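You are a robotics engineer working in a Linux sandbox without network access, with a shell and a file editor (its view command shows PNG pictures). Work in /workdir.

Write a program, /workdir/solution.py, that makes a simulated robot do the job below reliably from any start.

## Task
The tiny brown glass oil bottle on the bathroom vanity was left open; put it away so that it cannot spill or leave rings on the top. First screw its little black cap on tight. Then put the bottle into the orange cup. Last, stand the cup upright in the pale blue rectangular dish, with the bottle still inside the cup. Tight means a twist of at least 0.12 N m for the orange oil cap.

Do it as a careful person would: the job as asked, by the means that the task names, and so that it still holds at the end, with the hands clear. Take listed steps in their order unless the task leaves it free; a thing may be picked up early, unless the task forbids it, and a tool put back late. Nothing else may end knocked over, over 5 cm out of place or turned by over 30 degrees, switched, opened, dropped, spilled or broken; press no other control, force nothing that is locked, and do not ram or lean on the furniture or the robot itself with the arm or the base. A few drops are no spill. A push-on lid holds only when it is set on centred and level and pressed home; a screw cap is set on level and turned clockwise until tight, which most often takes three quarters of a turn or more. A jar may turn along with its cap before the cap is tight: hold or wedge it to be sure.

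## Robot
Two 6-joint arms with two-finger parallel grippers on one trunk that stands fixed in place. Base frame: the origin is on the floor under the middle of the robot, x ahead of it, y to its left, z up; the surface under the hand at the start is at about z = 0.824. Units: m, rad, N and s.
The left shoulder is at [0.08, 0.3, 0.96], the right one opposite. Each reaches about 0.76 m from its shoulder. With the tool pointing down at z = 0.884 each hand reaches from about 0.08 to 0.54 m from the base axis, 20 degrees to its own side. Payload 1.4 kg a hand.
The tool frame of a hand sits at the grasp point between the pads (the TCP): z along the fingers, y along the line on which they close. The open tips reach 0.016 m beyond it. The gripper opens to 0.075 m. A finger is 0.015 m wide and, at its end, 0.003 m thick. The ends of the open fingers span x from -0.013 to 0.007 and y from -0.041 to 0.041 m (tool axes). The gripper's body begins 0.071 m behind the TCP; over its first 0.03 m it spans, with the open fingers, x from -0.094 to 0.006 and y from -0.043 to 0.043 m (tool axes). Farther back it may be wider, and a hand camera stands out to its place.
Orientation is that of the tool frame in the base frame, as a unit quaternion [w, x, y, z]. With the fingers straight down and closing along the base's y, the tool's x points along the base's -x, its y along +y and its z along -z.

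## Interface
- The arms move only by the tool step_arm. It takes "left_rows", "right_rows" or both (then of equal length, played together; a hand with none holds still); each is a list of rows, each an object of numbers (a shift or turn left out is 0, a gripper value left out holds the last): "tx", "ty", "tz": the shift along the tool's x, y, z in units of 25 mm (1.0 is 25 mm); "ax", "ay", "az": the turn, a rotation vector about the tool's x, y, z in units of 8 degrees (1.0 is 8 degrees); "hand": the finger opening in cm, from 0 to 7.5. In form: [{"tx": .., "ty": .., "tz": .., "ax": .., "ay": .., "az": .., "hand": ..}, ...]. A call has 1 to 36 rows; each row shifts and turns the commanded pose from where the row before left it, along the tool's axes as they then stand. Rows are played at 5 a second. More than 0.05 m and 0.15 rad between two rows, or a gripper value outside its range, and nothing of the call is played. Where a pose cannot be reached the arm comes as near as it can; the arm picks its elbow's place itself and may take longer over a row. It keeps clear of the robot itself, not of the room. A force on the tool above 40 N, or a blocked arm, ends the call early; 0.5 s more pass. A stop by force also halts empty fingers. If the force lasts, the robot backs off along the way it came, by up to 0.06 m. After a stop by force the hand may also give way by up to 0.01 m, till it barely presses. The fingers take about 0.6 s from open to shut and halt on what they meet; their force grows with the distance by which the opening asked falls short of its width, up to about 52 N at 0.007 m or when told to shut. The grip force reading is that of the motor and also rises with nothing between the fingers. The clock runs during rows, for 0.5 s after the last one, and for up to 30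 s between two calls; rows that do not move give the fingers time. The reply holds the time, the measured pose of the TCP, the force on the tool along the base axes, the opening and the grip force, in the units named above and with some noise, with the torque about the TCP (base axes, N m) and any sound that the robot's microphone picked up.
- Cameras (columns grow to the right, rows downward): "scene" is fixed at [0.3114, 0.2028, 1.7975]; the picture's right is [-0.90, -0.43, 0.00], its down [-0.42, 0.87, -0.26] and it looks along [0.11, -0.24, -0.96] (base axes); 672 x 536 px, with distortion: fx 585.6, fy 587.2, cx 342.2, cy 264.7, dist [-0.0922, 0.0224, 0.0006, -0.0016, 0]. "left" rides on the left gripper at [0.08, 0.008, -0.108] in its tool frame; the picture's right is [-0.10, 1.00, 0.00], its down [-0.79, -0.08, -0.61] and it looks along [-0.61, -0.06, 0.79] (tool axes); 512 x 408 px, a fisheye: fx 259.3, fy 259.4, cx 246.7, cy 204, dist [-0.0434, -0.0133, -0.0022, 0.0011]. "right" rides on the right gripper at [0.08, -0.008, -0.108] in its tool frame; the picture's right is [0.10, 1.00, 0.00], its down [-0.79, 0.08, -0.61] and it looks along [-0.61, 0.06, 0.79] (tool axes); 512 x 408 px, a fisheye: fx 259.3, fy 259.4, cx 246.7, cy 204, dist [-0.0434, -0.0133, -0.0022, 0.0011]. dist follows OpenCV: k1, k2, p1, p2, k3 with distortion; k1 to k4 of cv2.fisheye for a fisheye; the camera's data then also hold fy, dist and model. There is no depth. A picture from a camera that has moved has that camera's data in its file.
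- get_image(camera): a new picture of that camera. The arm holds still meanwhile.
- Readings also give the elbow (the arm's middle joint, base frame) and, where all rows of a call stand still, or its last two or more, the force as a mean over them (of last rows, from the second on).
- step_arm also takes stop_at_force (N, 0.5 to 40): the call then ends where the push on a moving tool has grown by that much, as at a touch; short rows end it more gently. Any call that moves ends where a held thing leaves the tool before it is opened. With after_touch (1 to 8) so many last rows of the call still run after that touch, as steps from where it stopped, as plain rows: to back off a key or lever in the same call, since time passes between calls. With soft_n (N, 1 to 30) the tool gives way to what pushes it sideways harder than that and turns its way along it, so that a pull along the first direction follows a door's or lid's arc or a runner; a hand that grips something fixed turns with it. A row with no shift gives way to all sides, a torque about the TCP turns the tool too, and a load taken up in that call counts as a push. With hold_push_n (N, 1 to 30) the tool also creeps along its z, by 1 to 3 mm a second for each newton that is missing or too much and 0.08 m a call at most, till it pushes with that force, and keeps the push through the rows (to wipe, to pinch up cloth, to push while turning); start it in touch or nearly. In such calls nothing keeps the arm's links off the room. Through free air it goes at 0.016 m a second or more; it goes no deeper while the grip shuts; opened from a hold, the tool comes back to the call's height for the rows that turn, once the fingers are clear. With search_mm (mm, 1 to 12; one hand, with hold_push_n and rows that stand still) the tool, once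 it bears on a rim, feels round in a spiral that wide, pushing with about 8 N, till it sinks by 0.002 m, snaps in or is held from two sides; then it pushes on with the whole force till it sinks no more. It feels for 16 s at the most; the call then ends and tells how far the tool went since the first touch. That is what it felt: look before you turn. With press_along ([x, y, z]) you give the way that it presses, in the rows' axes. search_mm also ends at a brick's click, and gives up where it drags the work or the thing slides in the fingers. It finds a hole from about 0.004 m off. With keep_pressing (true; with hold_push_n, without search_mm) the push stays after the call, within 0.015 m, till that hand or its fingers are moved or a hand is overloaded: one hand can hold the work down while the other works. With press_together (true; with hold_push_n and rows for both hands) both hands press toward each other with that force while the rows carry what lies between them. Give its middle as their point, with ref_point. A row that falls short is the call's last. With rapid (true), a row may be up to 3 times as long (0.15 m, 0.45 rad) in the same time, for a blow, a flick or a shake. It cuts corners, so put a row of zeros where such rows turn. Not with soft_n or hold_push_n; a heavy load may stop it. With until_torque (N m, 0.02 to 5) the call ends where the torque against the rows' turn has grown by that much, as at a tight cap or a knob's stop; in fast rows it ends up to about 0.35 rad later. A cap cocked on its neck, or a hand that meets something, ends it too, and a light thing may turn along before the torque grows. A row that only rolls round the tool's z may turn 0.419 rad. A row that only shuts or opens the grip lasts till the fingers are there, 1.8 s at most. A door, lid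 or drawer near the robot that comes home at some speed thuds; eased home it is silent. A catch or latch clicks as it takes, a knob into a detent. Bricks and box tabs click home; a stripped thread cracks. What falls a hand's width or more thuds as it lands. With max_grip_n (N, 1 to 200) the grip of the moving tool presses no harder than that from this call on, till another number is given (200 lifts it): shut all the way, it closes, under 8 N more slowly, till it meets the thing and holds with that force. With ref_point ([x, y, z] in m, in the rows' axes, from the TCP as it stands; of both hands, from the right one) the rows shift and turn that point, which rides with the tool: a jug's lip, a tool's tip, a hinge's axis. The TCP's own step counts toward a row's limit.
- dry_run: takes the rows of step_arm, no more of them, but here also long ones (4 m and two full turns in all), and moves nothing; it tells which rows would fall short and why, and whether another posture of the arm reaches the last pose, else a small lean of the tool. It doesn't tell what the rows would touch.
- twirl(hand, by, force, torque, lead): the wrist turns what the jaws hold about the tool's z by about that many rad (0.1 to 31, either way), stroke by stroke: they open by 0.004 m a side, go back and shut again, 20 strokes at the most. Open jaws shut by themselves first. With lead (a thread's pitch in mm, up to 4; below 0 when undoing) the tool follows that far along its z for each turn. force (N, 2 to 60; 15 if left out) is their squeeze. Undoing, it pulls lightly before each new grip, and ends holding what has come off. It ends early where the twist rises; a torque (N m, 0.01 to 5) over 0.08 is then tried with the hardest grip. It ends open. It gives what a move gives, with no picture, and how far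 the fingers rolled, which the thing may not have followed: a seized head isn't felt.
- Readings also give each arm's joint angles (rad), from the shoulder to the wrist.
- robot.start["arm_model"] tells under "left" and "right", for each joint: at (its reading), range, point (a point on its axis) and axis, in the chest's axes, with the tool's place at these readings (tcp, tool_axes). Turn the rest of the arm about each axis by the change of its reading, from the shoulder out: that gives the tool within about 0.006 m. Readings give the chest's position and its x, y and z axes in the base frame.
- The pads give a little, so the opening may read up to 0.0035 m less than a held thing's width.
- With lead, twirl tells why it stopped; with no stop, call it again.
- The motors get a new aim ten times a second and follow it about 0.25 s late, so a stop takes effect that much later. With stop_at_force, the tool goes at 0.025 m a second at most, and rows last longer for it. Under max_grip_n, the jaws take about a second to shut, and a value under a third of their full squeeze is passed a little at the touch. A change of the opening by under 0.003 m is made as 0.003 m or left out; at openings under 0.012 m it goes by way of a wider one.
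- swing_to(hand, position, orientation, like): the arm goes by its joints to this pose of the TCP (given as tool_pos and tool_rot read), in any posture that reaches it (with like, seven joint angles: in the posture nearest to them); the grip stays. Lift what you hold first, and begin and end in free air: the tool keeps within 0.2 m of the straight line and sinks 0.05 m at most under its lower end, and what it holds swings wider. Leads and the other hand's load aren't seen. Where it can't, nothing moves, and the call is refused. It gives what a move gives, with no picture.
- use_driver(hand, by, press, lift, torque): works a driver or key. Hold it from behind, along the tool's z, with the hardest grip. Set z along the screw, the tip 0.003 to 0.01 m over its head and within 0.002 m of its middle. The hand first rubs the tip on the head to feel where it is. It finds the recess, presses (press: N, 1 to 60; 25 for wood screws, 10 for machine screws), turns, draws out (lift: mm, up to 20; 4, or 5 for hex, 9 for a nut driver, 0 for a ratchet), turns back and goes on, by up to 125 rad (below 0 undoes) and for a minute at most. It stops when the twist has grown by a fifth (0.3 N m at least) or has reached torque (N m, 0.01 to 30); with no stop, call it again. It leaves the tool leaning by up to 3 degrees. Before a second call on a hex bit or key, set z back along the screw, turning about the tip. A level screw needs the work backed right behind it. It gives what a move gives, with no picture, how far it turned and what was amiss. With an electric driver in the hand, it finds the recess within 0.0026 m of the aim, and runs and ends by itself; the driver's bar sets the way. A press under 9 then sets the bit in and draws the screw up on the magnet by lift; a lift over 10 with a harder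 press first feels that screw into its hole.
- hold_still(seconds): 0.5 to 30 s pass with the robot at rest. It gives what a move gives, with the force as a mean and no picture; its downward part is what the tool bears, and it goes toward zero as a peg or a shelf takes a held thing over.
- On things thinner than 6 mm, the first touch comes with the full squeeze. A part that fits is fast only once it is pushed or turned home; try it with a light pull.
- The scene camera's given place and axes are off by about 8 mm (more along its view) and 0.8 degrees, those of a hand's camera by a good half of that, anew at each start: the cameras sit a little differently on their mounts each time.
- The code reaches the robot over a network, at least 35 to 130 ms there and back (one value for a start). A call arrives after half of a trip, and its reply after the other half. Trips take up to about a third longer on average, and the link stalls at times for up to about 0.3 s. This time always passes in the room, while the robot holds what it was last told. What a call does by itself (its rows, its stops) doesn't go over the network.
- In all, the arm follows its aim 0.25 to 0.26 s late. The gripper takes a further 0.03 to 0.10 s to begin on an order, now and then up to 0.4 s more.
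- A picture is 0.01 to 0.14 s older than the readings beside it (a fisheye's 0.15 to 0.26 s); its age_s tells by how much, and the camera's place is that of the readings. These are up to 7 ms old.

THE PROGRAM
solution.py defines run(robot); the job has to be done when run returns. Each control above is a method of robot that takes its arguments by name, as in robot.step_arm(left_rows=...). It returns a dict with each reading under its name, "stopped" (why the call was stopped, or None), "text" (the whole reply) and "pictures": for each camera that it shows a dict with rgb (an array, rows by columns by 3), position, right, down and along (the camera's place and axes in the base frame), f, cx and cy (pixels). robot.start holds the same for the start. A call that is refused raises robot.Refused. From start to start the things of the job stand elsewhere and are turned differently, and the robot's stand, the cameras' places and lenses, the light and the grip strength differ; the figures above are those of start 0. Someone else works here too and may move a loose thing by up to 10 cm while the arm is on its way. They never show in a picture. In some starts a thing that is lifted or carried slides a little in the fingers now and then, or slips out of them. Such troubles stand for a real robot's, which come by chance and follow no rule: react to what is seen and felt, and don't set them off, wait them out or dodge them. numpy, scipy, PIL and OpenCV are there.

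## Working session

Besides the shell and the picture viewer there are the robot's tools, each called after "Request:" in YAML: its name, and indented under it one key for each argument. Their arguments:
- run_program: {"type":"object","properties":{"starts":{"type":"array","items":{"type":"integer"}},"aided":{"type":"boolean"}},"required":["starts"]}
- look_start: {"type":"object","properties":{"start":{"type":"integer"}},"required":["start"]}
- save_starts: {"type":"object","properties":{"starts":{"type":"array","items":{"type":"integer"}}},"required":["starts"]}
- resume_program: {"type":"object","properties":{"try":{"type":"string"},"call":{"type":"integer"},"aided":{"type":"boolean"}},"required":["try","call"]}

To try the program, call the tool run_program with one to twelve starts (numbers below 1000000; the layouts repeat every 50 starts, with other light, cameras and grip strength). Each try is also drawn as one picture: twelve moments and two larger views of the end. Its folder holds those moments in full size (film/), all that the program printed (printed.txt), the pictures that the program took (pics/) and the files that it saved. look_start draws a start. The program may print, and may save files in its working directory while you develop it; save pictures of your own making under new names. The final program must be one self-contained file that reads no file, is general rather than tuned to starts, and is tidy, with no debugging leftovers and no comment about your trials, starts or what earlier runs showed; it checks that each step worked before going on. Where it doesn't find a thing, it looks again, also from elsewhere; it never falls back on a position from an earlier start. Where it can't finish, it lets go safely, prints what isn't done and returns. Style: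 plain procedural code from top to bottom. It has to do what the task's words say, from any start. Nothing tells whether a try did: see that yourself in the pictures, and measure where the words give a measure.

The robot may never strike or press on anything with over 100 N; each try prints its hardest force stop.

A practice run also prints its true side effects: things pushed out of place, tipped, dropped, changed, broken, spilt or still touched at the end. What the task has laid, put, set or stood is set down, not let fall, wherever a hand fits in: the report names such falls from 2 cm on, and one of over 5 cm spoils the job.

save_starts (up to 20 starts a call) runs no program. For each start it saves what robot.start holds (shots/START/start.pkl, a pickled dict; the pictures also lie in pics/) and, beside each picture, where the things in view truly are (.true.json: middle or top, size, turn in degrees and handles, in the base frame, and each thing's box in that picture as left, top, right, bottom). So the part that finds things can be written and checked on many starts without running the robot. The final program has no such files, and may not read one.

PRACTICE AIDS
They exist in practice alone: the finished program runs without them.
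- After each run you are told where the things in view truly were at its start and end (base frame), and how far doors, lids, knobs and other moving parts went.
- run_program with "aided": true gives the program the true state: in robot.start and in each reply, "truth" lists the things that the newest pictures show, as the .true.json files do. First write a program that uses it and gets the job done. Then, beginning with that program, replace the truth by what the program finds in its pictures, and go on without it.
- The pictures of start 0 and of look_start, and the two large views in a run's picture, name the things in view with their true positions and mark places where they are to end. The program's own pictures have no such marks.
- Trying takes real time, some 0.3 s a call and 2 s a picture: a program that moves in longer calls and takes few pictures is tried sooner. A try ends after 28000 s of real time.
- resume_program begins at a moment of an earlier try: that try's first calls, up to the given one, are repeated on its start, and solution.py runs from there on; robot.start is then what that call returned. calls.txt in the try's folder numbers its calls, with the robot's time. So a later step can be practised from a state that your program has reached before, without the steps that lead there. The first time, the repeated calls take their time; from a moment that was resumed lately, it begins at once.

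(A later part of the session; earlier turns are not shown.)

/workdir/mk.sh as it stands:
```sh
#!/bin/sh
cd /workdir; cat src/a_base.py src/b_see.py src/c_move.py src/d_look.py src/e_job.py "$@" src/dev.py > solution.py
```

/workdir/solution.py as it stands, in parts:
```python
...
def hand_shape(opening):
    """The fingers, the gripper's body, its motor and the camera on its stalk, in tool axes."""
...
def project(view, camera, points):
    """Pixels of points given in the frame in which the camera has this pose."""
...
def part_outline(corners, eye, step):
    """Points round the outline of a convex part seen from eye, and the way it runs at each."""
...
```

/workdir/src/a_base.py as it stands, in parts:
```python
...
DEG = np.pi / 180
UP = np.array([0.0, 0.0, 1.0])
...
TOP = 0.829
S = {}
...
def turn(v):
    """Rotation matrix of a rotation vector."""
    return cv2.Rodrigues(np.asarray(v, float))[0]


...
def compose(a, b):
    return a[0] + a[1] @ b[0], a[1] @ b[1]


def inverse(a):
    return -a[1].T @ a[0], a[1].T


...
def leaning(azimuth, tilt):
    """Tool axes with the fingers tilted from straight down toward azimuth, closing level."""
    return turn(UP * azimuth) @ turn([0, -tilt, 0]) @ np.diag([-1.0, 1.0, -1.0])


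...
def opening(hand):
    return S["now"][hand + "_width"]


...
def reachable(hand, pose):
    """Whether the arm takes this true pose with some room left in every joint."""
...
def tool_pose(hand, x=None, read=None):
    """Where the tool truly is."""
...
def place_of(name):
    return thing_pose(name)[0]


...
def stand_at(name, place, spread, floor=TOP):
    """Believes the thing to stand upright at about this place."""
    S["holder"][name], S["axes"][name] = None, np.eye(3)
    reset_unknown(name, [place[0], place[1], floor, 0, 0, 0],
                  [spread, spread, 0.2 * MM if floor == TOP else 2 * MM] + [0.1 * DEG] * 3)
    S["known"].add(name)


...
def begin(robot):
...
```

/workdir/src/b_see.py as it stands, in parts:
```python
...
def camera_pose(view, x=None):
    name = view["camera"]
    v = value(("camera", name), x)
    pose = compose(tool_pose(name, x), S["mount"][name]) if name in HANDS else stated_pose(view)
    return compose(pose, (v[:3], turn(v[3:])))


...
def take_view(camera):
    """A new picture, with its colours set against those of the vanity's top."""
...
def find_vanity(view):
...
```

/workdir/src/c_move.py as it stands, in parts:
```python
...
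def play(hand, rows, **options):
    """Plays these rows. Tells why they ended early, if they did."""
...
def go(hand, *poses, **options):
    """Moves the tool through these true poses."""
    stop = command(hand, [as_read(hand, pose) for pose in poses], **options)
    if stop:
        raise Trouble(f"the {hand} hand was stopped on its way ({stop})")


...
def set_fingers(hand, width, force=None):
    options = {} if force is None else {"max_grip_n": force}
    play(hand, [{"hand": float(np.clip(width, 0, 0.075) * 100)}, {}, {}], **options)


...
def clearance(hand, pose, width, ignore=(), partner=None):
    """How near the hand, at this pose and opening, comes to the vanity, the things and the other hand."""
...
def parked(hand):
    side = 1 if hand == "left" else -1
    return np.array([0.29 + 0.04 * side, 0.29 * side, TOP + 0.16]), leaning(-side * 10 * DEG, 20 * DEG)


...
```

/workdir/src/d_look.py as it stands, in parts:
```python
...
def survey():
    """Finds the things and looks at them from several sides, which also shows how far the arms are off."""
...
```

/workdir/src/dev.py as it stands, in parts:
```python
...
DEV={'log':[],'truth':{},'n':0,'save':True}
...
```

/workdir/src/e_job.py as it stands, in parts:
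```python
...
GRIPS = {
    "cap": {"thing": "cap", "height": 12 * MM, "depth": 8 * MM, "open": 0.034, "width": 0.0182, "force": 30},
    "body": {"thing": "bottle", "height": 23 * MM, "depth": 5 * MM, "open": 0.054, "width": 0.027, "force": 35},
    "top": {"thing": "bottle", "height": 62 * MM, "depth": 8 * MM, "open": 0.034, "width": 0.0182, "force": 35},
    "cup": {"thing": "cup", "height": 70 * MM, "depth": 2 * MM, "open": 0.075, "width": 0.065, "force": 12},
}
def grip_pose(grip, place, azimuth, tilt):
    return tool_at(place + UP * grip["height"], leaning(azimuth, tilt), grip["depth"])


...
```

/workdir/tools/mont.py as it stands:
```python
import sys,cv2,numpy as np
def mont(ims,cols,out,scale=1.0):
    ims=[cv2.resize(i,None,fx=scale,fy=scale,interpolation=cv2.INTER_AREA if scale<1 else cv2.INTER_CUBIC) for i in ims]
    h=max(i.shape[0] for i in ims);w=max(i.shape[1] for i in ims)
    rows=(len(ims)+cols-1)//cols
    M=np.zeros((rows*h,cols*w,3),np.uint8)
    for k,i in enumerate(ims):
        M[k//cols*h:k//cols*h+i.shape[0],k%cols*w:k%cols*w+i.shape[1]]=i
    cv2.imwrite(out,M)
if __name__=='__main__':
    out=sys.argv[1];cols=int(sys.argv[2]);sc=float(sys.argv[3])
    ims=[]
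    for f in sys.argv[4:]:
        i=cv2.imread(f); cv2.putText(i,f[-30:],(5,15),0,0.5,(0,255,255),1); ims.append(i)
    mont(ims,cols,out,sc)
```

```bash
cd /workdir; head -40 runs/010_start12/printed.txt; ls runs/010_start12; python tools/mont.py /tmp/m.png 2 0.9 runs/010_start12/o018.jpg runs/010_start12/o019.jpg runs/010_start12/o020.jpg runs/010_start12/o022.jpg
```

```text
 pic1 scene  |    0.0s
   search scene cup [510.61  62.93 829.  ] 0.81
   search scene bottle [393.23 -17.68 829.  ] 0.95
   search scene cap [649.2  195.87 829.  ] 1.0
 pic2 left fingers:0.99/1.00 cup:0.74/1.00 bottle:0.91/1.00 cap:1.00/1.00 | cap[ 2.2 -3.1 -0. ]t0/0 bottle[ 1.6 -2.7  0.5]t0/0 cup[ 2.  -3.5 -0.5]t0/0 2.6s
 pic3 left fingers:0.92/1.00 cup:0.85/1.00 bottle:0.69/0.98 cap:1.00/1.00 | cap[-0.  -2.7 -0. ]t0/0 bottle[-0.3 -2.   0.5]t0/0 cup[-0.  -2.5 -0.4]t0/0 0.1s
 pic4 left fingers:0.95/1.00 cup:0.94/1.00 bottle:0.78/1.00 cap:1.00/1.00 | cap[-1.9 -2.1 -0.1]t0/0 bottle[ 0.1 -3.5  0.4]t0/0 cup[-0.5 -2.8 -0.3]t0/0 0.1s
 pic5 right fingers:1.00/1.00 cup:0.96/0.98 bottle:0.74/0.90 | cap[-2.1 -3.  -0.1]t0/0 bottle[-0.4 -4.   0.4]t0/0 cup[-1.  -3.5 -0.3]t0/0 1.6s
 pic6 right fingers:0.99/0.99 cup:0.97/0.86 bottle:0.90/1.00 cap:1.00/0.33 | cap[-2.5 -3.5 -0.1]t0/0 bottle[-1.1 -3.9  0.4]t0/0 cup[-1.6 -3.6 -0.3]t0/0 0.1s
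 pic7 right fingers:1.00/0.90 cup:0.95/0.65 bottle:0.82/1.00 | cap[-2.6 -3.8 -0.1]t0/0 bottle[-1.7 -3.5  0.4]t0/0 cup[-2.1 -3.6 -0.3]t0/0 0.1s
 pic8 scene cup:0.71/1.00 bottle:0.85/1.00 cap:1.00/1.00 | cap[-2.5 -3.6 -0.1]t0/0 bottle[-1.7 -3.4  0.4]t0/0 cup[-2.  -3.5 -0.3]t0/0 0.1s
[ 0.3  -0.07  0.83] [ 0.02  0.11 -0.  ]
15 0.02163933129560087
 pic9 right fingers:0.84/1.00 cup:0.99/0.62 bottle:0.84/1.00 cap:1.00/0.28 | cap[-2.8 -4.6 -0.1]t0/0 bottle[-3.  -3.1  0.4]t0/0 cup[-3.1 -3.9 -0.3]t0/0 0.1s
 pic10 scene cup:0.71/1.00 bottle:0.97/0.86 cap:1.00/1.00 | cap[-2.7 -4.5 -0.1]t0/0 bottle[-3.  -3.1  0.5]t0/0 cup[-3.  -3.9 -0.3]t0/0 0.1s
 pic11 right fingers:0.91/0.86 cup:0.98/0.50 bottle:0.79/1.00 cap:1.00/0.40 | cap[-2.2 -3.8 -0.2]t0/0 bottle[-2.7 -2.4  0.5]t0/0 cup[-2.7 -3.2 -0.3]t0/0 0.1s
 pic12 right fingers:0.57/0.73 bottle:0.85/0.82 | cap[-2.2 -3.6 -0.2]t0/0 bottle[-2.6 -2.2  0.5]t0/0 cup[-2.7 -3.1 -0.3]t0/0 0.2s
 pic13 right fingers:0.51/0.52 cup:1.00/0.27 bottle:0.86/0.49 | cap[-2.3 -3.7 -0.2]t0/0 bottle[-3.2 -2.2 -0.3]t0/0 cup[-2.8 -3.1 -0.3]t0/0 0.2s
    right p [379.67  -5.54 853.26] lag [-1.05 -0.6  -2.7  -0.16  0.23  0.06] F [-0.2, -0.4, 1.5] T [-0.02, 0.02, 0.03] w 0.0257 30.3
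  T  49.7 cap[643, 205, 837]y-45t0 bottle[388, -2, 859]y43t0 cup[503, 81, 872]y-47t0
25.0 -1.0 -9.633159809678698
29.999999999999996 -1.0 -9.633159809678698
35.0 -1.0 -9.633159809678698
40.0 0.025 -9.633159809678698
 pic14 left fingers:0.83/1.00 cap:1.00/0.78 | cap[-3.2 -3.  -0.2]t0/0 bottle[-2.5 -1.8 -1.1]t0/0 cup[-3.5 -2.7 -0.3]t0/0 0.1s
 pic15 scene cup:0.71/1.00 bottle:0.97/0.27 | cap[-3.1 -2.9 -0.2]t0/0 bottle[-2.6 -1.8 -1.2]t0/0 cup[-3.4 -2.6 -0.3]t0/0 0.1s
 pic16 left fingers:0.86/1.00 cap:1.00/0.71 | cap[-3.5 -2.9 -0.2]t0/0 bottle[-2.8 -1.8 -1.1]t0/0 cup[-3.7 -2.6 -0.3]t0/0 0.1s
 pic17 left fingers:0.88/1.00 cap:1.00/0.69 | cap[-3.8 -2.7 -0.2]t0/0 bottle[-2.9 -1.7 -1.1]t0/0 cup[-3.9 -2.4 -0.3]t0/0 0.1s
    left p [633.75 202.96 846.21] lag [-0.88 -0.62 -6.55 -0.05  0.67  0.02] F [-5.9, 0.9, 0.6] T [0.04, -0.03, -0.01] w 0.0178 29.0
  T  66.0 cap[643, 205, 837]y-45t0 bottle[388, -2, 859]y43t0 cup[503, 81, 872]y-47t0
 pic18 left fingers:0.73/0.84 cap:1.00/0.51 | cap[-3.7 -3.2  1.6]t2/2 bottle[-2.8 -1.8 -1.1]t0/0 cup[-3.7 -2.5 -0.3]t0/0 0.1s
 pic19 left fingers:0.33/0.77 cup:0.96/1.00 bottle:0.93/0.33 | cap[-5.  -0.7  2.2]t1/0 bottle[-3.1 -1.9 -1. ]t0/0 cup[-4.  -2.4 -0.3]t0/0 0.1s
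 pic20 right fingers:0.50/0.49 cup:1.00/0.27 bottle:0.87/0.44 | cap[-5.  -0.7  2.2]t1/0 bottle[-4.3 -1.8 -0.3]t0/0 cup[-4.1 -2.4 -0.3]t0/0 0.3s
   rel [ 1.15  0.89 90.  ] tilt [ 0.61 -0.61] bottle tilt [0.04 0.28] TRUE [ 2.   0.  87.5]
 pic21 left fingers:0.37/0.77 cup:0.96/1.00 | cap[-5.8 -1.3  1.5]t4/5 bottle[-3.  -1.  -1.1]t0/0 cup[-4.2 -2.1 -0.3]t0/0 0.1s
 pic22 right fingers:0.58/0.44 cup:1.00/0.28 bottle:0.72/0.28 | cap[-5.8 -1.3  1.5]t4/5 bottle[-4.2 -1.  -0.4]t0/0 cup[-4.2 -2.1 -0.3]t0/0 0.2s
   rel [13.64 -5.59 83.46] tilt [-3.36  2.53] bottle tilt [0.16 0.03] TRUE [15.  -5.  81.5]
   !! 67 step_arm ['stops so far: 1', 'stopped in row 5 (left hand): the arm was blocked (hand on the other arm); the commanded pose is now the measured one']
Traceback (most recent call last):
calls.txt
film
film.png
log.pkl
o001.jpg
o002.jpg
o003.jpg
o004.jpg
o005.jpg
o006.jpg
o007.jpg
o008.jpg
o009.jpg
o010.jpg
o011.jpg
o012.jpg
o013.jpg
o014.jpg
o015.jpg
o016.jpg
o017.jpg
o018.jpg
o019.jpg
o020.jpg
o021.jpg
o022.jpg
pics
printed.txt
solution.py
```

View /workdir/runs/010_start12/film.png

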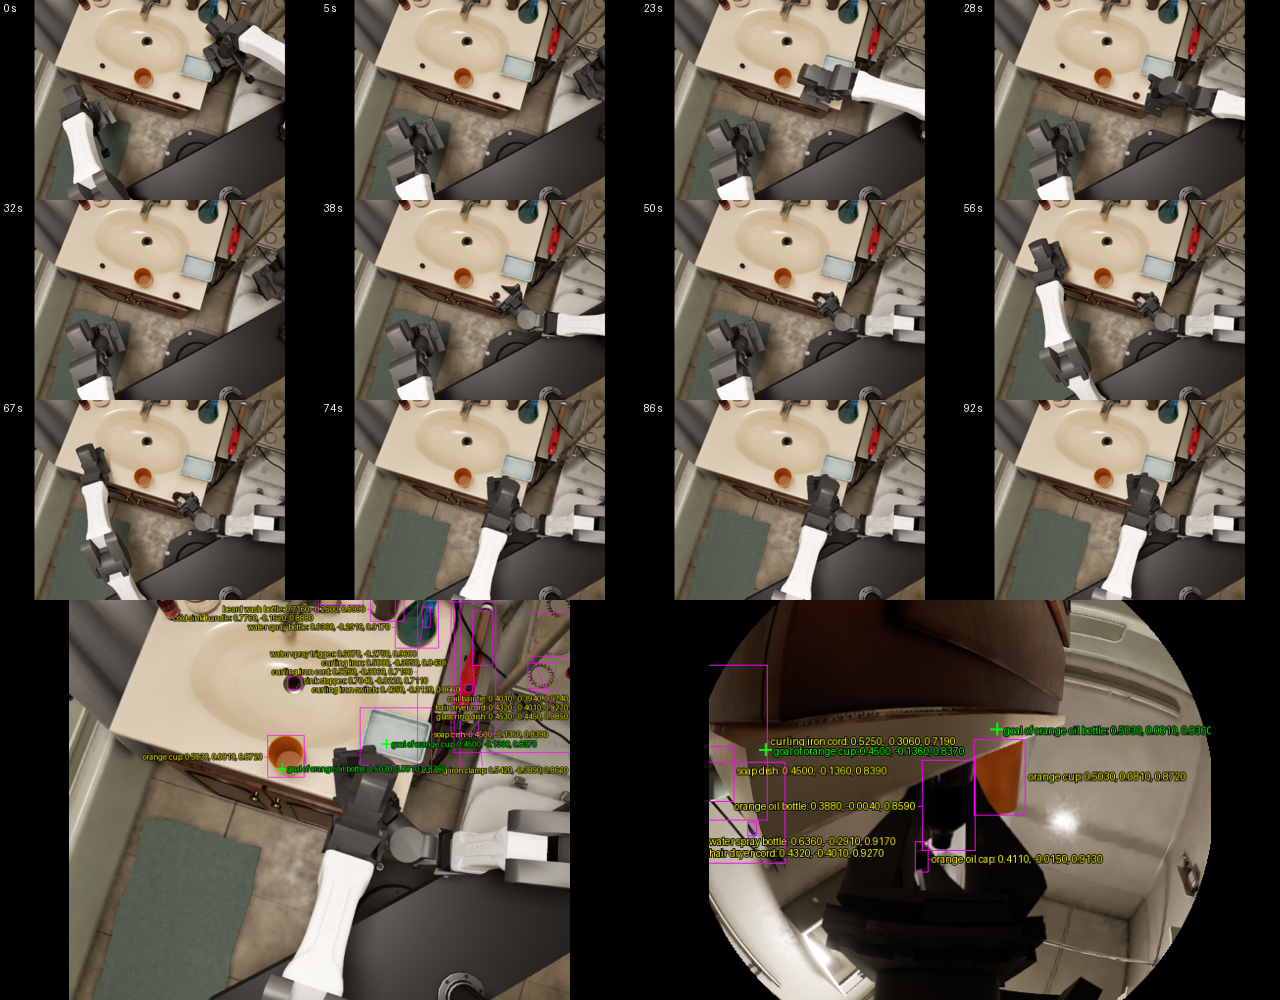

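View /tmp/m.png

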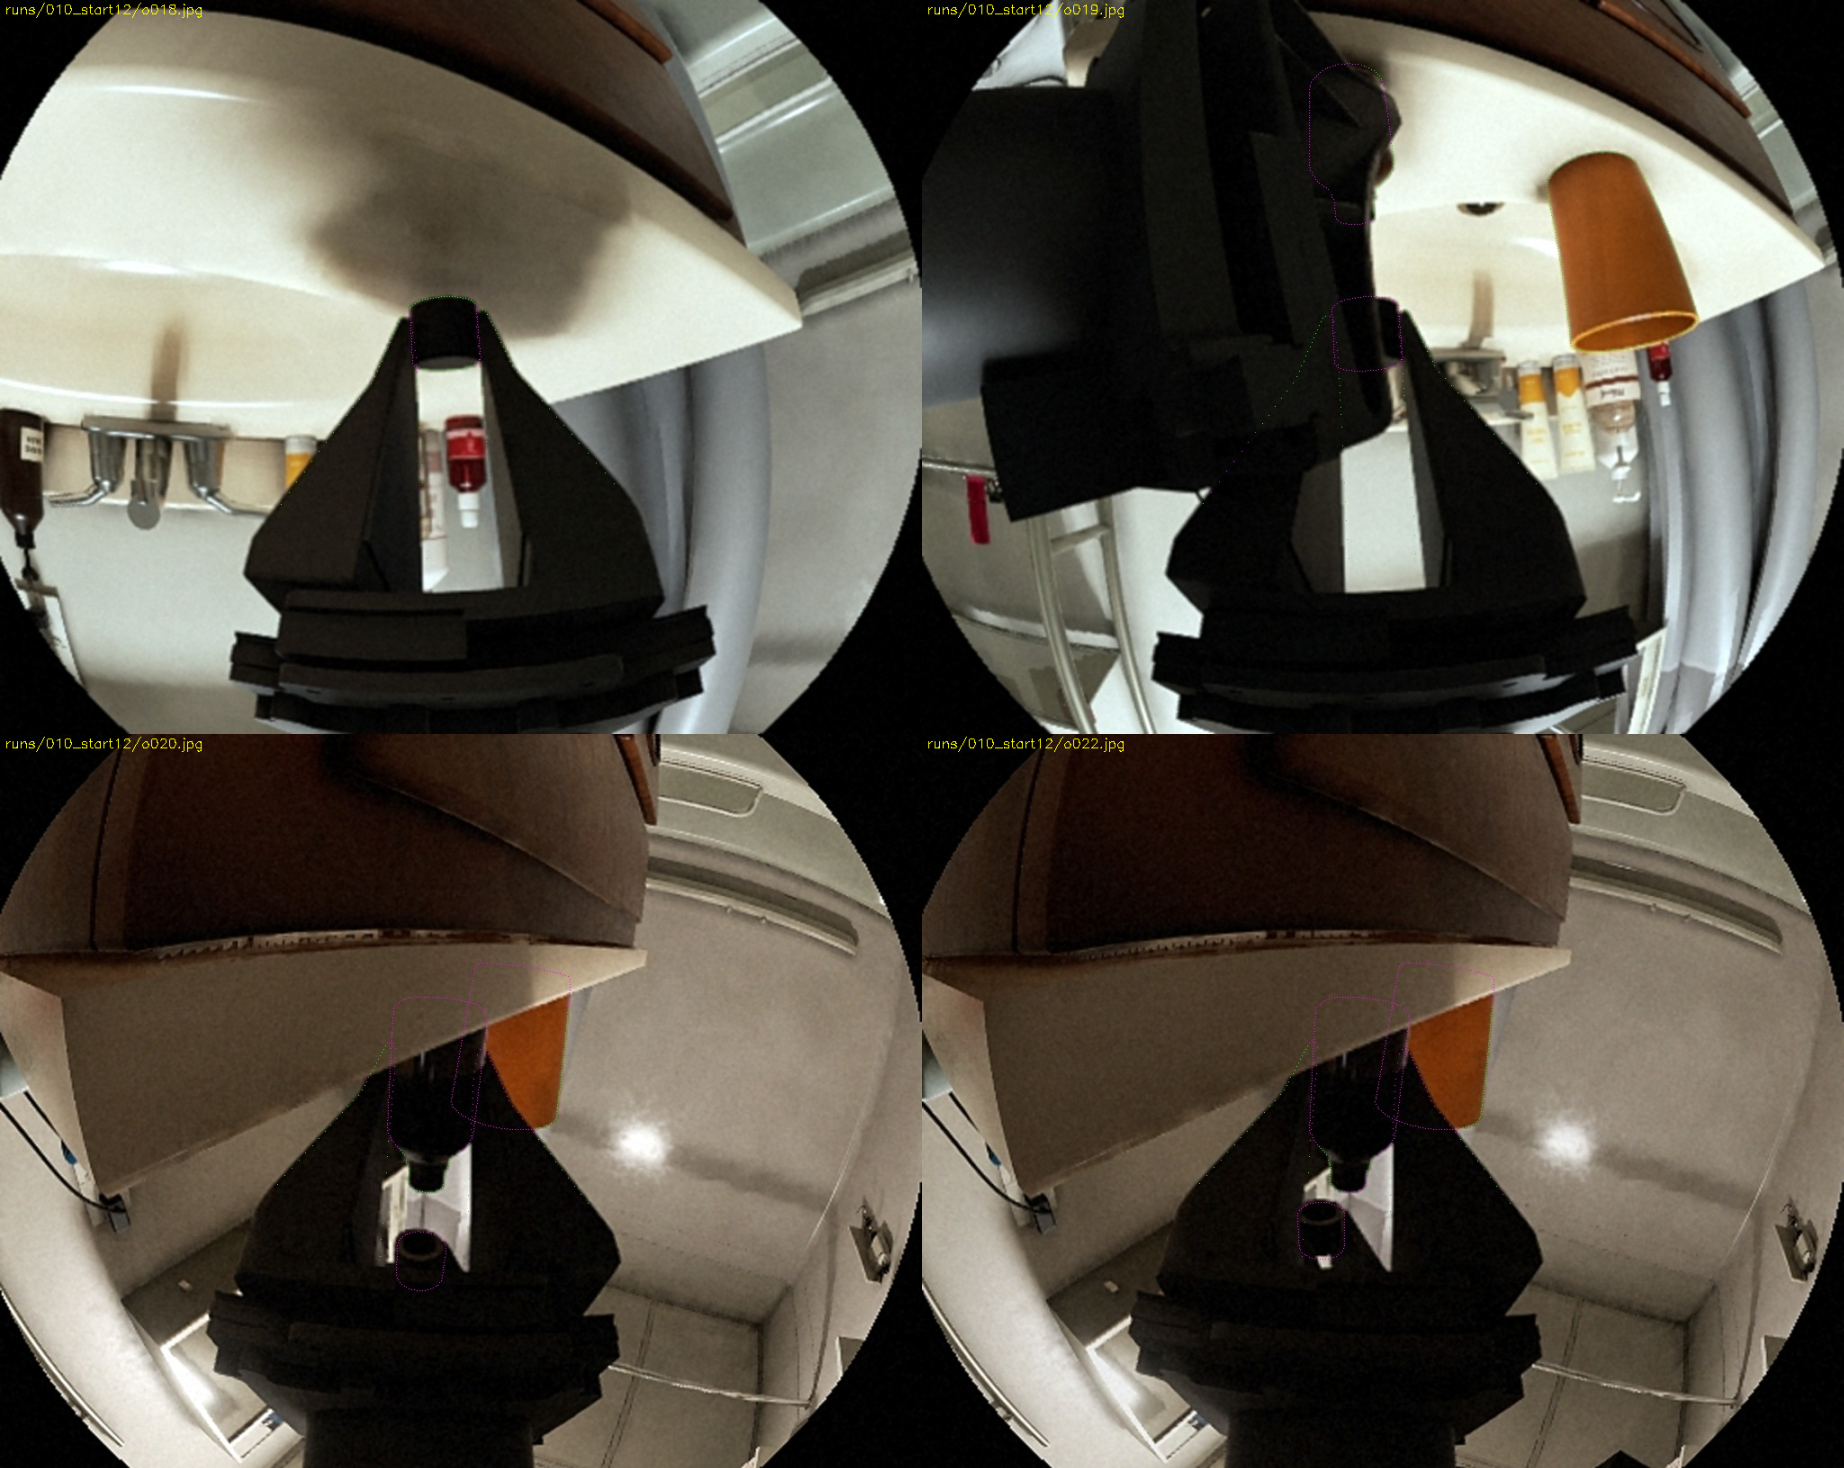

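```bash
cd /workdir; cat > tools/plan0.py <<'E'
import pickle,sys,json,time
exec(''.join(open('/workdir/src/'+f).read() for f in ('a_base.py','b_see.py','c_move.py','d_look.py','e_job.py')))
np.set_printoptions(precision=1,suppress=True,linewidth=220)
TN={'orange oil cap':'cap','orange oil bottle':'bottle','orange cup':'cup','soap dish':'dish'}
class Fake:
    def __init__(s,k):
        s.start=pickle.load(open(f'/workdir/shots/{k}/start.pkl','rb')); s.truth={}
        for c in('scene','left','right'):
            for t in json.load(open(f'/workdir/shots/{k}/pics/000_{c}.true.json'))['things']:
                if t['name'] in TN: s.truth[TN[t['name']]]=t
    def get_image(s,camera): return s.start
def setup(k):
    r=Fake(k); begin(r); S['loose']={'cup','bottle','cap'}
    v=take_view('scene'); find_vanity(v)
    for n in('cup','bottle','cap'):
        if n in r.truth: stand_at(n,r.truth[n]['centre'],.001)
    d=r.truth['dish']; S['dish']=(np.array([*d['centre'][:2],TOP]),turn(UP*d['yaw']*DEG))
    return r
E
cat > /tmp/t.py <<'E'
exec(open('/workdir/tools/plan0.py').read())
setup(12); print(S['vanity'][0])
G=GRIPS['body']; T=GRIPS['top']; b=place_of('bottle')
for haz,ht in ((15,75),(0,75),(-15,75),(30,75),(15,85)):
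    hp=grip_pose(G,b,haz*DEG,ht*DEG); print('holder',haz,ht,'gap',round(clearance('right',hp,.054,('bottle',),((np.array([0,1,1.]),np.eye(3)),.03))*1e3),reachable('right',hp))
    azs=np.arange(-20,-131,-10); print('   az ',azs)
    for t in (10,20,30,40,50):
        print('  t',t,' '.join('%4d%s'%(clearance('left',grip_pose(T,b,a*DEG,t*DEG),.03,('bottle',),(hp,.027))*1e3,' ' if reachable('left',grip_pose(T,b,a*DEG,t*DEG)) else '*') for a in azs))
E
python /tmp/t.py
```

```text
[ 0.3 -0.1  0.8]
holder 15 75 gap 23 True
   az  [ -20  -30  -40  -50  -60  -70  -80  -90 -100 -110 -120 -130]
  t 10    1     1     1     2     1     1     1     2     1     1     1     0 
  t 20    1     1     2     0     1     1     2     1     2     0     2     1 
  t 30    0     1     1     0     1     1     2     2     2     2     0     1 
  t 40    1     1     0     0     0     1     1     1     4     3     1    -7 
  t 50    0     0     1     0     0     0     0     3     4     5    -1   -19 
holder 0 75 gap 23 True
   az  [ -20  -30  -40  -50  -60  -70  -80  -90 -100 -110 -120 -130]
  t 10    1     1     1     2     1     2     1     1     1     1     1     0 
  t 20    1     0     1     1     1     0     0     1     1     2     2     0 
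  t 30    0     0     1     0     0     2     0     1     2     1     3     0 
  t 40    0     0     0     1     0     0     0     2     1     3     2    -7 
  t 50    0     0     0     0     0     0     1     2     4     3    -1   -19 
holder -15 75 gap 23 True
   az  [ -20  -30  -40  -50  -60  -70  -80  -90 -100 -110 -120 -130]
  t 10    5     2     1     1     1     1     2     1     1     1     2     1 
  t 20    1     1     1     1     1     2     0     1     1     2     1     2 
  t 30    1     0     0     0     1     1     0     1     1     2     2     2 
  t 40    1     1     0     1     1     0     0     0     1     1     1    -7 
  t 50    0     0     0     0     0     1     0     0     0     0    -1   -19 
holder 30 75 gap 2 True
   az  [ -20  -30  -40  -50  -60  -70  -80  -90 -100 -110 -120 -130]
  t 10    2     1     2     1     1     1     1     1     0     0     0     1 
  t 20    1     1     0     0     1     1     2     2     0     1     2     2 
  t 30    0     0     2     0     1     2     1     3     0     2     2     4 
  t 40    1     0     0     0     2     1     3     4     2     0     2    -7 
  t 50    0     0     0     1     2     4     3     4     4     1    -1   -19 
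holder 15 85 gap 18 False
   az  [ -20  -30  -40  -50  -60  -70  -80  -90 -100 -110 -120 -130]
  t 10    4     5     6     6     6     7     7     5     4     5     4     3 
  t 20    4     1     1     3     6     7     8     6     4     5     5     6 
  t 30    1     2     1     2     2     7     8     7     4     4     5     6 
  t 40    0     1     0     2     1     6     8     8     6     4     2    -7 
  t 50    0     1     0     1     2     5     8     8     7     5    -1   -19 
```

```bash
cd /workdir; cat exp/x3.py; grep -v '^ pic' runs/007_start12/printed.txt | cut -c1-230 | head -60; ls runs/007_start12/film runs/010_start12/film runs/010_start12/pics | head -70
```

```text
def dry(h,*poses):
    rows=rows_through(S['aim'][h],[as_read(h,p) for p in poses],.5,3)
    return S['robot'].dry_run(**{h+'_rows':rows})['text']
def run(robot):
    prelude(robot)
    h='left'
    # friction study
    P=(np.array([.42,.10,1.0]),leaning(-30*DEG,35*DEG))
    for d in ([0,0,.04],[0,0,-.04],[.03,0,0]):
        go(h,shifted(P,d)); go(h,P,step=.01); st(h,'moved')
        for n in (1,1,5,5,15,15):
            take_reply(robot.step_arm(left_rows=[{}]*n)); st(h,f'zero{n}')
        take_reply(robot.hold_still(seconds=3)); st(h,'still')
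    go(h,shifted(P,[0,0,.04])); go(h,P,step=.004); st(h,'slow')
    for i in range(10): command(h,[shifted(S['aim'][h],-UP*.002)],step=.0005); st(h,'creep')
    go('left',(np.array([.45,.25,1.0]),leaning(-10*DEG,30*DEG)))
    h='right'; set_fingers(h,.055); set_fingers('left',.03)
    for az,tilt in ((0,78),(0,72),(15,84)):
        R=leaning(az*DEG,tilt*DEG); g=lambda back,up=0:tool_at(place_of('bottle')+UP*(.022+up)-heading(az*DEG)*back,R,[0,0,.006])
        print('HOLD',az,tilt,dry(h,g(.06,.12),g(.05,.01),g(0)))
        go(h,g(.06,.12),g(.05,.01)); look(h); settle(h,g(.03)); look(h)
        go(h,g(0),step=.006); settle(h,g(0),.0015); look(h); st(h); tr(); print(S['now']['right_joint angles'],S['now']['right_elbow'])
        for t in (15,40):
            for a in (-20,-35,-50,-70,-90,-110):
                f=lambda up:tool_at(place_of('bottle')+UP*(.06+up),leaning(a*DEG,t*DEG),[0,0,.008])
                print('  dry',t,a,dry('left',f(.1),*[f(u) for u in np.arange(.05,-.031,-.005)])[:120])
        go(h,g(.05),step=.01); go(h,g(.06,.1))
   moved left p [ 419.79  101.3  1000.86] lag [-0.13 -1.1  -0.68 -0.03 -0.12  0.05] F [1.7, -1.2, 4.0] T [0.03, 0.08, -0.01] w 0.0749 0.0
   zero1 left p [ 419.79  101.2  1000.86] lag [-0.13 -1.   -0.68 -0.03 -0.12  0.05] F [2.1, -1.0, 2.4] T [0.04, 0.06, -0.04] w 0.0749 0.2
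   zero1 left p [ 419.69  101.19 1000.87] lag [-0.03 -1.   -0.68 -0.03 -0.12  0.05] F [1.7, -0.2, 1.7] T [0.0, 0.04, -0.03] w 0.0749 0.0
   zero5 left p [ 419.59  101.19 1000.77] lag [ 0.07 -1.   -0.58 -0.03 -0.12  0.05] F [2.8, -0.2, 2.2] T [0.03, 0.09, -0.03] w 0.0749 0.1
   zero5 left p [ 419.59  101.19 1000.67] lag [ 0.07 -1.   -0.48 -0.03 -0.12  0.05] F [1.8, -1.3, 2.0] T [0.03, 0.02, -0.06] w 0.0749 0.1
   zero15 left p [ 419.39  101.08 1000.58] lag [ 0.27 -0.9  -0.38 -0.03 -0.12  0.05] F [2.3, 0.0, 0.3] T [0.02, 0.09, -0.04] w 0.0749 0.1
   zero15 left p [ 419.3   101.02 1000.57] lag [ 0.37 -0.8  -0.38 -0.03 -0.12  0.05] F [1.1, -0.3, 0.8] T [0.02, 0.03, -0.04] w 0.0749 0.1
   still left p [ 419.    100.9  1000.48] lag [ 0.67 -0.7  -0.28 -0.09 -0.22  0.16] F [1.5, -0.1, 0.4] T [0.0, 0.03, -0.06] w 0.0749 0.0
   moved left p [419.36 100.1  996.86] lag [ 0.63 -0.65  2.92 -0.13 -0.29  0.16] F [-3.2, 2.3, -3.2] T [-0.04, -0.04, -0.03] w 0.0749 0.1
   zero1 left p [419.44 100.1  997.05] lag [ 0.53 -0.65  2.72 -0.07 -0.19  0.05] F [-1.7, 1.1, -1.9] T [-0.08, -0.02, -0.03] w 0.0749 0.1
   zero1 left p [419.44 100.1  997.05] lag [ 0.53 -0.65  2.72 -0.07 -0.19  0.05] F [-2.3, 1.6, -2.3] T [-0.04, -0.07, -0.04] w 0.0749 0.2
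   zero5 left p [419.41  99.98 997.15] lag [ 0.53 -0.55  2.62 -0.07 -0.19  0.05] F [-2.1, 2.0, -1.5] T [-0.07, -0.05, -0.06] w 0.0749 0.0
   zero5 left p [419.52  99.89 997.34] lag [ 0.43 -0.45  2.42 -0.07 -0.19  0.05] F [-1.6, 0.6, -2.2] T [-0.04, -0.04, -0.03] w 0.0749 0.1
   zero15 left p [419.64  99.7  997.64] lag [ 0.33 -0.25  2.12 -0.07 -0.19  0.05] F [-0.9, 1.4, -1.6] T [-0.02, -0.05, -0.03] w 0.0749 0.0
   zero15 left p [419.75  99.61 997.84] lag [ 0.23 -0.15  1.92 -0.04 -0.09  0.04] F [0.0, 0.6, -1.4] T [0.0, -0.05, -0.04] w 0.0749 0.2
   still left p [419.73  99.49 998.03] lag [ 0.23 -0.05  1.72 -0.04 -0.09  0.04] F [-1.4, 1.1, -2.5] T [-0.04, -0.03, -0.03] w 0.0749 0.0
   moved left p [420.85 104.29 998.29] lag [-0.2  -2.27  1.92 -0.22 -0.42  0.21] F [5.6, -2.3, 3.5] T [0.04, 0.08, -0.09] w 0.0749 0.0
   zero1 left p [420.8  104.41 998.18] lag [-0.1  -2.27  2.02 -0.25 -0.53  0.21] F [3.0, -1.1, 1.3] T [0.0, 0.05, -0.03] w 0.0749 0.0
   zero1 left p [420.8  104.41 998.08] lag [-0.1  -2.27  2.12 -0.25 -0.53  0.21] F [4.1, -1.9, 1.7] T [0.02, 0.05, -0.09] w 0.0749 0.0
   zero5 left p [420.7  104.41 998.09] lag [-0.   -2.27  2.12 -0.28 -0.52  0.32] F [2.2, -0.1, 2.3] T [0.02, 0.07, -0.06] w 0.0749 0.1
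   zero5 left p [420.59 104.4  997.99] lag [ 0.1  -2.27  2.22 -0.28 -0.52  0.32] F [3.5, -1.9, 1.6] T [0.05, 0.03, -0.02] w 0.0749 0.0
   zero15 left p [420.38 104.29 997.89] lag [ 0.3  -2.17  2.32 -0.28 -0.52  0.32] F [3.7, -1.4, 0.8] T [0.04, 0.05, -0.08] w 0.0749 0.0
   zero15 left p [420.02 104.29 997.91] lag [ 0.7  -2.17  2.32 -0.28 -0.52  0.32] F [3.0, -0.5, 1.6] T [-0.02, 0.07, -0.06] w 0.0749 0.1
   still left p [419.82 104.28 997.92] lag [ 0.9  -2.17  2.32 -0.28 -0.52  0.32] F [4.3, -1.3, 1.6] T [0.02, 0.07, -0.05] w 0.0749 0.0
   slow left p [ 419.97  100.88 1001.55] lag [-0.33 -0.7  -1.38  0.01 -0.25  0.2 ] F [2.6, -0.8, 1.2] T [0.03, 0.05, -0.08] w 0.0749 0.2
   creep left p [420.63 100.82 999.13] lag [-1.13 -0.9  -0.98  0.08 -0.16  0.08] F [3.2, -1.4, 3.4] T [0.04, 0.13, -0.01] w 0.0749 0.1
   creep left p [420.69 100.79 997.52] lag [-1.03 -0.6  -1.38  0.08 -0.01  0.21] F [1.8, -0.8, 2.7] T [0.03, 0.06, 0.01] w 0.0749 0.0
   creep left p [419.91 100.98 995.46] lag [-0.23 -0.8  -1.28  0.08 -0.16  0.08] F [2.5, -0.5, 1.4] T [0.02, 0.06, -0.04] w 0.0749 0.0
   creep left p [420.   100.96 994.35] lag [-0.33 -0.8  -2.18  0.01 -0.25  0.2 ] F [1.6, -1.7, 1.2] T [0.03, 0.05, -0.02] w 0.0749 0.0
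   creep left p [420.45 100.37 993.04] lag [-0.73 -0.2  -2.88  0.08 -0.01  0.21] F [2.0, -0.4, 1.1] T [0.03, 0.04, -0.02] w 0.0749 0.2
   creep left p [420.76 100.37 991.52] lag [-1.03 -0.2  -3.38  0.08 -0.01  0.21] F [1.5, -0.7, 2.1] T [0.02, 0.02, 0.0] w 0.0749 0.0
   creep left p [419.87 100.74 988.66] lag [-0.13 -0.6  -2.48  0.08 -0.16  0.08] F [1.8, -0.6, 3.0] T [0.01, 0.01, -0.03] w 0.0749 0.1
   creep left p [420.26 100.53 988.14] lag [-0.53 -0.4  -3.98  0.08 -0.01  0.21] F [-0.1, 0.3, 1.1] T [0.01, 0.04, -0.03] w 0.0749 0.0
   creep left p [420.59 100.16 986.01] lag [-0.83 -0.   -3.88  0.22  0.07  0.24] F [2.1, -0.1, 1.9] T [0.03, 0.06, -0.02] w 0.0749 0.0
   creep left p [420.54  99.88 984.91] lag [-1.03 -0.2  -4.78  0.15  0.09  0.1 ] F [1.7, -0.1, 1.1] T [0.01, 0.08, -0.03] w 0.0749 0.1
HOLD 0 78 every row is in reach
    right p [381.18  -2.64 853.03] lag [ 0.64  1.59 -1.21 -0.03 -0.19  0.13] F [-1.9, -1.1, 2.5] T [-0.01, 0.02, -0.02] w 0.0551 0.1
  T  116.3 cap[643, 205, 837]y-45t0 bottle[388, -2, 858]y43t0 cup[503, 81, 872]y-47t0
[1.044, 0.545, 0.0, 2.372, -0.951, 2.553, 0.36] [0.139, -0.164, 1.186]
  dry 15 -20 left hand would fall short: row 10 (row 10: the arm would meet the other arm; short by 0.004 m and 0.0 rad; another post
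  dry 15 -35 every row is in reach
  dry 15 -50 every row is in reach
  dry 15 -70 every row is in reach
  dry 15 -90 every row is in reach
  dry 15 -110 left hand would fall short: row 1 (row 1: joint 4 at its end (1 is at the shoulder); short by 0.004 m and 0.035 rad; ano
  dry 40 -20 left hand would fall short: row 2, 3, 4, 5, 6, 7, 8, 9, 10, 11, 12, 13, 14, 15, 16, 17, 18 (row 2: the arm would meet th
  dry 40 -35 every row is in reach
  dry 40 -50 every row is in reach
  dry 40 -70 every row is in reach
  dry 40 -90 every row is in reach
  dry 40 -110 every row is in reach
HOLD 0 72 every row is in reach
    right p [380.54  -2.04 855.31] lag [ 2.43  1.57 -1.19 -0.09 -0.35  0.16] F [-3.0, -1.5, 2.0] T [-0.07, -0.01, -0.04] w 0.0551 0.2
  T  131.7 cap[643, 205, 837]y-45t0 bottle[388, -2, 858]y43t0 cup[503, 81, 872]y-47t0
[1.025, 0.466, 0.0, 2.32, -0.661, 2.492, 0.489] [0.132, -0.1822, 1.1959]
  dry 15 -20 left hand would fall short: row 4, 5, 6, 7, 8, 9, 10, 11, 12, 13, 14, 15, 16, 17, 18 (row 4: the arm would meet the othe
  dry 15 -35 every row is in reach
  dry 15 -50 every row is in reach
  dry 15 -70 every row is in reach
  dry 15 -90 every row is in reach
runs/007_start12/film:
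00_0s.png
01_6s.png
02_24s.png
03_37s.png
04_50s.png
05_62s.png
06_81s.png
07_92s.png
08_106s.png
09_117s.png
10_140s.png
11_153s.png

runs/010_start12/film:
00_0s.png
01_5s.png
02_23s.png
03_28s.png
04_32s.png
05_38s.png
06_50s.png
07_56s.png
08_67s.png
09_74s.png
10_86s.png
11_92s.png

runs/010_start12/pics:
000_left.json
000_left.png
000_right.json
000_right.png
000_scene.json
000_scene.png
004_scene.json
004_scene.png
006_left.json
006_left.png
009_left.json
009_left.png
011_left.json
011_left.png
015_right.json
015_right.png
017_right.json
017_right.png
020_right.json
020_right.png
022_scene.json
022_scene.png
023_scene.json
023_scene.png
027_right.json
027_right.png
028_scene.json
028_scene.png
035_right.json
035_right.png
039_right.json
039_right.png
042_right.json
042_right.png
046_left.json
046_left.png
047_scene.json
047_scene.png
052_left.json
052_left.png
057_left.json
```

```bash
cd /workdir
cat > exp/x5.py <<'E'
def run(robot):
    begin(robot); S['loose']={'cup','bottle','cap'}
    survey(); DEV['save']=False
    out=[]
    def snap(cam,h):
        v=take_view(cam); out.append(dict(cam=cam,hand=h,rgb=np.asarray(v['rgb']),rel=compose(inverse(tool_pose(h)),camera_pose(v)),w=opening(h),
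            view={k:v[k] for k in('f','fy','cx','cy','dist','model','camera')}))
    snap('scene','left')
    h='left'; set_fingers(h,.03)
    for tilt,p,rolls in ((90,[.64,0,1.05],range(-110,111,20)),(50,[.60,0.03,1.0],range(-90,91,45)),(10,[.47,.12,1.0],range(-90,91,45))):
        for r in rolls:
            pose=(np.array(p),leaning(-27*DEG,tilt*DEG)@turn(UP*r*DEG))
            ok=reachable(h,pose); print(tilt,r,ok)
            if ok:
                try: go(h,pose,swing=.14); play(h,[{}]); snap('scene',h)
                except Trouble as e: print(e)
    go(h,(np.array([.47,.12,1.0]),leaning(-27*DEG,10*DEG)),parked(h))
    _pk.dump(out,open('hull.pkl','wb'))
E
./mk.sh exp/x5.py
```

```text
(no output)
```

Request:
run_program:
  starts: [12]
  aided: true

```text
start 12: the program crashed; ended at 89 s after 74 calls; force stops 0; side effects: none; picture: runs/011_start12/film.png
truly, at the start (base frame, m): orange oil bottle middle [0.388, -0.002, 0.858], turned 43.0 degrees; orange cup middle [0.503, 0.081, 0.872], turned -47.0 degrees; soap dish middle [0.45, -0.136, 0.839], turned 46.0 degrees; curling iron middle [0.508, -0.355, 0.843], turned -45.0 degrees; hair dryer cord middle [0.432, -0.401, 0.927]; coil hair tie middle [0.401, -0.394, 0.974], turned 35.0 degrees; curling iron clamp middle [0.542, -0.389, 0.861], turned to -0.0 degrees (shut 0.0, open 20.0); curling iron cord middle [0.525, -0.306, 0.719]; water spray trigger middle [0.607, -0.275, 0.96], turned to -0.0 degrees (shut 0.0, open 22.0); fuchsia lipstick middle [0.378, -0.449, 0.995], turned -45.0 degrees; glass ring dish middle [0.453, -0.445, 0.985], turned -45.0 degrees; water spray bottle middle [0.636, -0.291, 0.917], turned -120.0 degrees; fuchsia lipstick cap middle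 [0.378, -0.449, 1.02], turned -45.0 degrees; orange oil cap middle [0.643, 0.205, 0.837], turned -45.0 degrees; coil hair tie middle [0.393, -0.495, 0.974], turned -5.0 degrees; toilet flush lever middle [0.439, -0.482, 0.728], turned to -0.0 degrees (shut 0.0, open 32.0)
truly, at the end (base frame, m): orange oil bottle middle [0.388, -0.002, 0.858], turned 43.0 degrees; orange cup middle [0.503, 0.081, 0.872], turned -47.0 degrees; soap dish middle [0.45, -0.136, 0.839], turned 46.0 degrees; coil hair tie middle [0.401, -0.394, 0.974], turned 35.0 degrees; fuchsia lipstick middle [0.378, -0.449, 0.995], turned -45.0 degrees; fuchsia lipstick cap middle [0.378, -0.449, 1.02], turned -45.0 degrees; hair dryer cord middle [0.432, -0.401, 0.927]; curling iron switch middle [0.465, -0.312, 0.866], slid to 0.0 (shut 0.0, open 0.012); coil hair tie middle [0.393, -0.495, 0.974], turned -5.0 degrees; orange oil cap middle [0.643, 0.205, 0.837], turned -45.0 degrees; glass ring dish middle [0.453, -0.445, 0.985], turned -45.0 degrees; curling iron middle [0.508, -0.355, 0.843], turned -45.0 degrees; black claw clip middle [0.444, -0.535, 0.989], turned -30.0 degrees; black claw clip jaw middle [0.433, -0.554, 0.985], turned to -0.0 degrees (shut 0.0, open 45.0); coil hair tie middle [0.503, -0.503, 0.974], turned -45.0 degrees; curling iron clamp middle [0.542, -0.389, 0.861], turned to -0.0 degrees (shut 0.0, open 20.0)
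truly, parts that move: curling iron clamp turns from 0 (shut) to 20 (open) degrees: -0 at the start, -0 to -0 on the way, -0 at the end; water spray trigger turns from 0 (shut) to 22 (open) degrees: -0 at the start, -0 to -0 on the way, -0 at the end; toilet flush lever turns from 0 (shut) to 32 (open) degrees: -0 at the start, -0 to -0 on the way, -0 at the end; curling iron switch slides from 0 (shut) to 12 (open) mm: 0 at the start, 0 to 0 on the way, 0 at the end; black claw clip jaw turns from 0 (shut) to 45 (open) degrees: -0 at the start, -0 to -0 on the way, -0 at the end; hair dryer switch slides from 0 (shut) to 18 (open) mm: 0 at the start, 0 to 0 on the way, 0 at the end; sink stopper slides from 0 (shut) to 6 (open) mm: 0 at the start, 0 to 0 on the way, 0 at the end; beard wash pump slides from 0 (shut) to 14 (open) mm: -0 at the start, -0 to -0 on the way, -0 at the end
.87 829.  ] 1.0
 pic2 left fingers:0.99/1.00 cup:0.78/1.00 bottle:0.91/1.00 cap:1.00/1.00 | cap[ 1.4 -2.4 -0. ]t0/0 bottle[ 0.5 -2.1  0.5]t0/0 cup[ 1.1 -3.3 -0.5]t0/0 2.1s
 pic3 left fingers:0.91/1.00 cup:0.90/1.00 bottle:0.76/0.87 cap:1.00/1.00 | cap[ 0.1 -2.6 -0. ]t0/0 bottle[-1.2 -1.1  0.5]t0/0 cup[-0.2 -2.5 -0.4]t0/0 0.1s
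 pic4 left fingers:0.93/1.00 cup:0.94/1.00 bottle:0.86/1.00 cap:1.00/1.00 | cap[-2.  -1.8 -0. ]t0/0 bottle[-1.7 -1.5  0.4]t0/0 cup[-1.4 -2.1 -0.4]t0/0 0.1s
 pic5 right fingers:1.00/1.00 cup:0.99/0.97 bottle:0.69/0.84 | cap[-1.9 -2.9 -0. ]t0/0 bottle[-1.9 -2.4  0.4]t0/0 cup[-1.5 -3.1 -0.4]t0/0 1.4s
 pic6 right fingers:1.00/0.99 cup:0.94/0.86 bottle:0.91/1.00 cap:1.00/0.38 | cap[-1.9 -2.8 -0.1]t0/0 bottle[-1.9 -2.3  0.4]t0/0 cup[-1.6 -2.9 -0.3]t0/0 0.1s
 pic7 right fingers:1.00/0.87 cup:0.95/0.61 bottle:0.84/1.00 | cap[-2.1 -3.7 -0.1]t0/0 bottle[-2.7 -2.4  0.4]t0/0 cup[-2.2 -3.4 -0.3]t0/0 0.1s
90 -110 True
90 -90 True
90 -70 True
90 -50 True
90 -30 True
90 -10 True
90 10 True
90 30 True
90 50 True
90 70 True
90 90 True
90 110 True
50 -90 True
   !! 57 step_arm ['left hand out of reach, approached as far as the arm can: row 2 (row 2: joint 6 at its end (1 is at the shoulder); short by 0.004 m and 0.175 rad)']
the left hand was stopped on its way (out of reach)
50 -45 True
50 0 True
50 45 True
50 90 True
10 -90 True
10 -45 False
10 0 False
10 45 False
10 90 True
   !! 73 step_arm ['left hand out of reach, approached as far as the arm can: row 6 (row 6: joint 6 at its end (1 is at the shoulder); short by 0.001 m and 0.14 rad)']
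the left hand was stopped on its way (out of reach)
   !! 74 step_arm ['left hand out of reach, approached as far as the arm can: row 16 (row 16: joint 4 at its end (1 is at the shoulder); short by 0.002 m and 0.122 rad)']
Traceback (most recent call last):
  File "solution.py", line 1205, in run
    try: _run(_Rec(robot))
         ~~~~^^^^^^^^^^^^^
  File "solution.py", line 1150, in run
    go(h,(np.array([.47,.12,1.0]),leaning(-27*DEG,10*DEG)),parked(h))
    ~~^^^^^^^^^^^^^^^^^^^^^^^^^^^^^^^^^^^^^^^^^^^^^^^^^^^^^^^^^^^^^^^
  File "solution.py", line 813, in go
    raise Trouble(f"the {hand} hand was stopped on its way ({stop})")
<run_path>.Trouble: the left hand was stopped on its way (out of reach)
```

```bash
cd /workdir; cat > tools/replay.py <<'E'
"""python tools/replay.py RUN [solution.py] : feeds the logged replies of a run to a program (calls must come in the same order)."""
import pickle,sys,os
class Replay:
    class Refused(Exception): pass
    def __init__(s,run): s.log=pickle.load(open(f'/workdir/runs/{run}/log.pkl','rb')); s.start=s.log[0][2]; s.i=0
    def __getattr__(s,name):
        def f(**k):
            s.i+=1
            if s.i>=len(s.log): raise SystemExit('log ended')
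            assert s.log[s.i][0]==name,(s.i,name,s.log[s.i][0]); return s.log[s.i][2]
        return f
if __name__=='__main__':
    src=open(sys.argv[2] if len(sys.argv)>2 else f'/workdir/runs/{sys.argv[1]}/solution.py').read()
    os.makedirs('/tmp/rp',exist_ok=True); os.chdir('/tmp/rp'); g={}; exec(src,g); g['run'](Replay(sys.argv[1]))
E
sed -i "s/^    go(h,(np.array(\[.47,.12,1.0\]),leaning(-27\*DEG,10\*DEG)),parked(h))$//" exp/x5.py; ./mk.sh exp/x5.py; python tools/replay.py 011_start12 solution.py | tail -3; ls -la /tmp/rp/hull.pkl; cp /tmp/rp/hull.pkl /workdir/hull.pkl
cat > /tmp/t.py <<'E'
exec(open('/workdir/tools/plan0.py').read())
D=pickle.load(open('/workdir/hull.pkl','rb')); print(len(D))
tiles=[]
for d in D[1:19]:
    v=d['view']; c=project(v,d['rel'],np.array([-.01,0,-.08])); sc=3
    M=np.array([[sc,0,300-sc*c[0]],[0,sc,300-sc*c[1]]])
    im=cv2.warpAffine(d['rgb'][...,::-1],M,(600,600),flags=cv2.INTER_CUBIC)
    im=(255*(im/255.)**.6).astype(np.uint8)
    for p in hand_shape(d['w']):
        px=project(v,d['rel'],part_outline(p,d['rel'][0],.002)[0])*sc+M[:,2]
        cv2.polylines(im,[px.round().astype(np.int32)],True,(0,255,0),1)
    tiles.append(im)
cv2.imwrite('/tmp/m.png',np.vstack([np.hstack([tiles[j] for j in r]) for r in ((1,3,4),(5,6,8),(10,12,14))]))
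E
python /tmp/t.py
```

```text
10 90 True
   !! 73 step_arm ['left hand out of reach, approached as far as the arm can: row 6 (row 6: joint 6 at its end (1 is at the shoulder); short by 0.001 m and 0.14 rad)']
the left hand was stopped on its way (out of reach)
-rw-r--r-- 1 agent agent 19457320 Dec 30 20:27 /tmp/rp/hull.pkl
18
```

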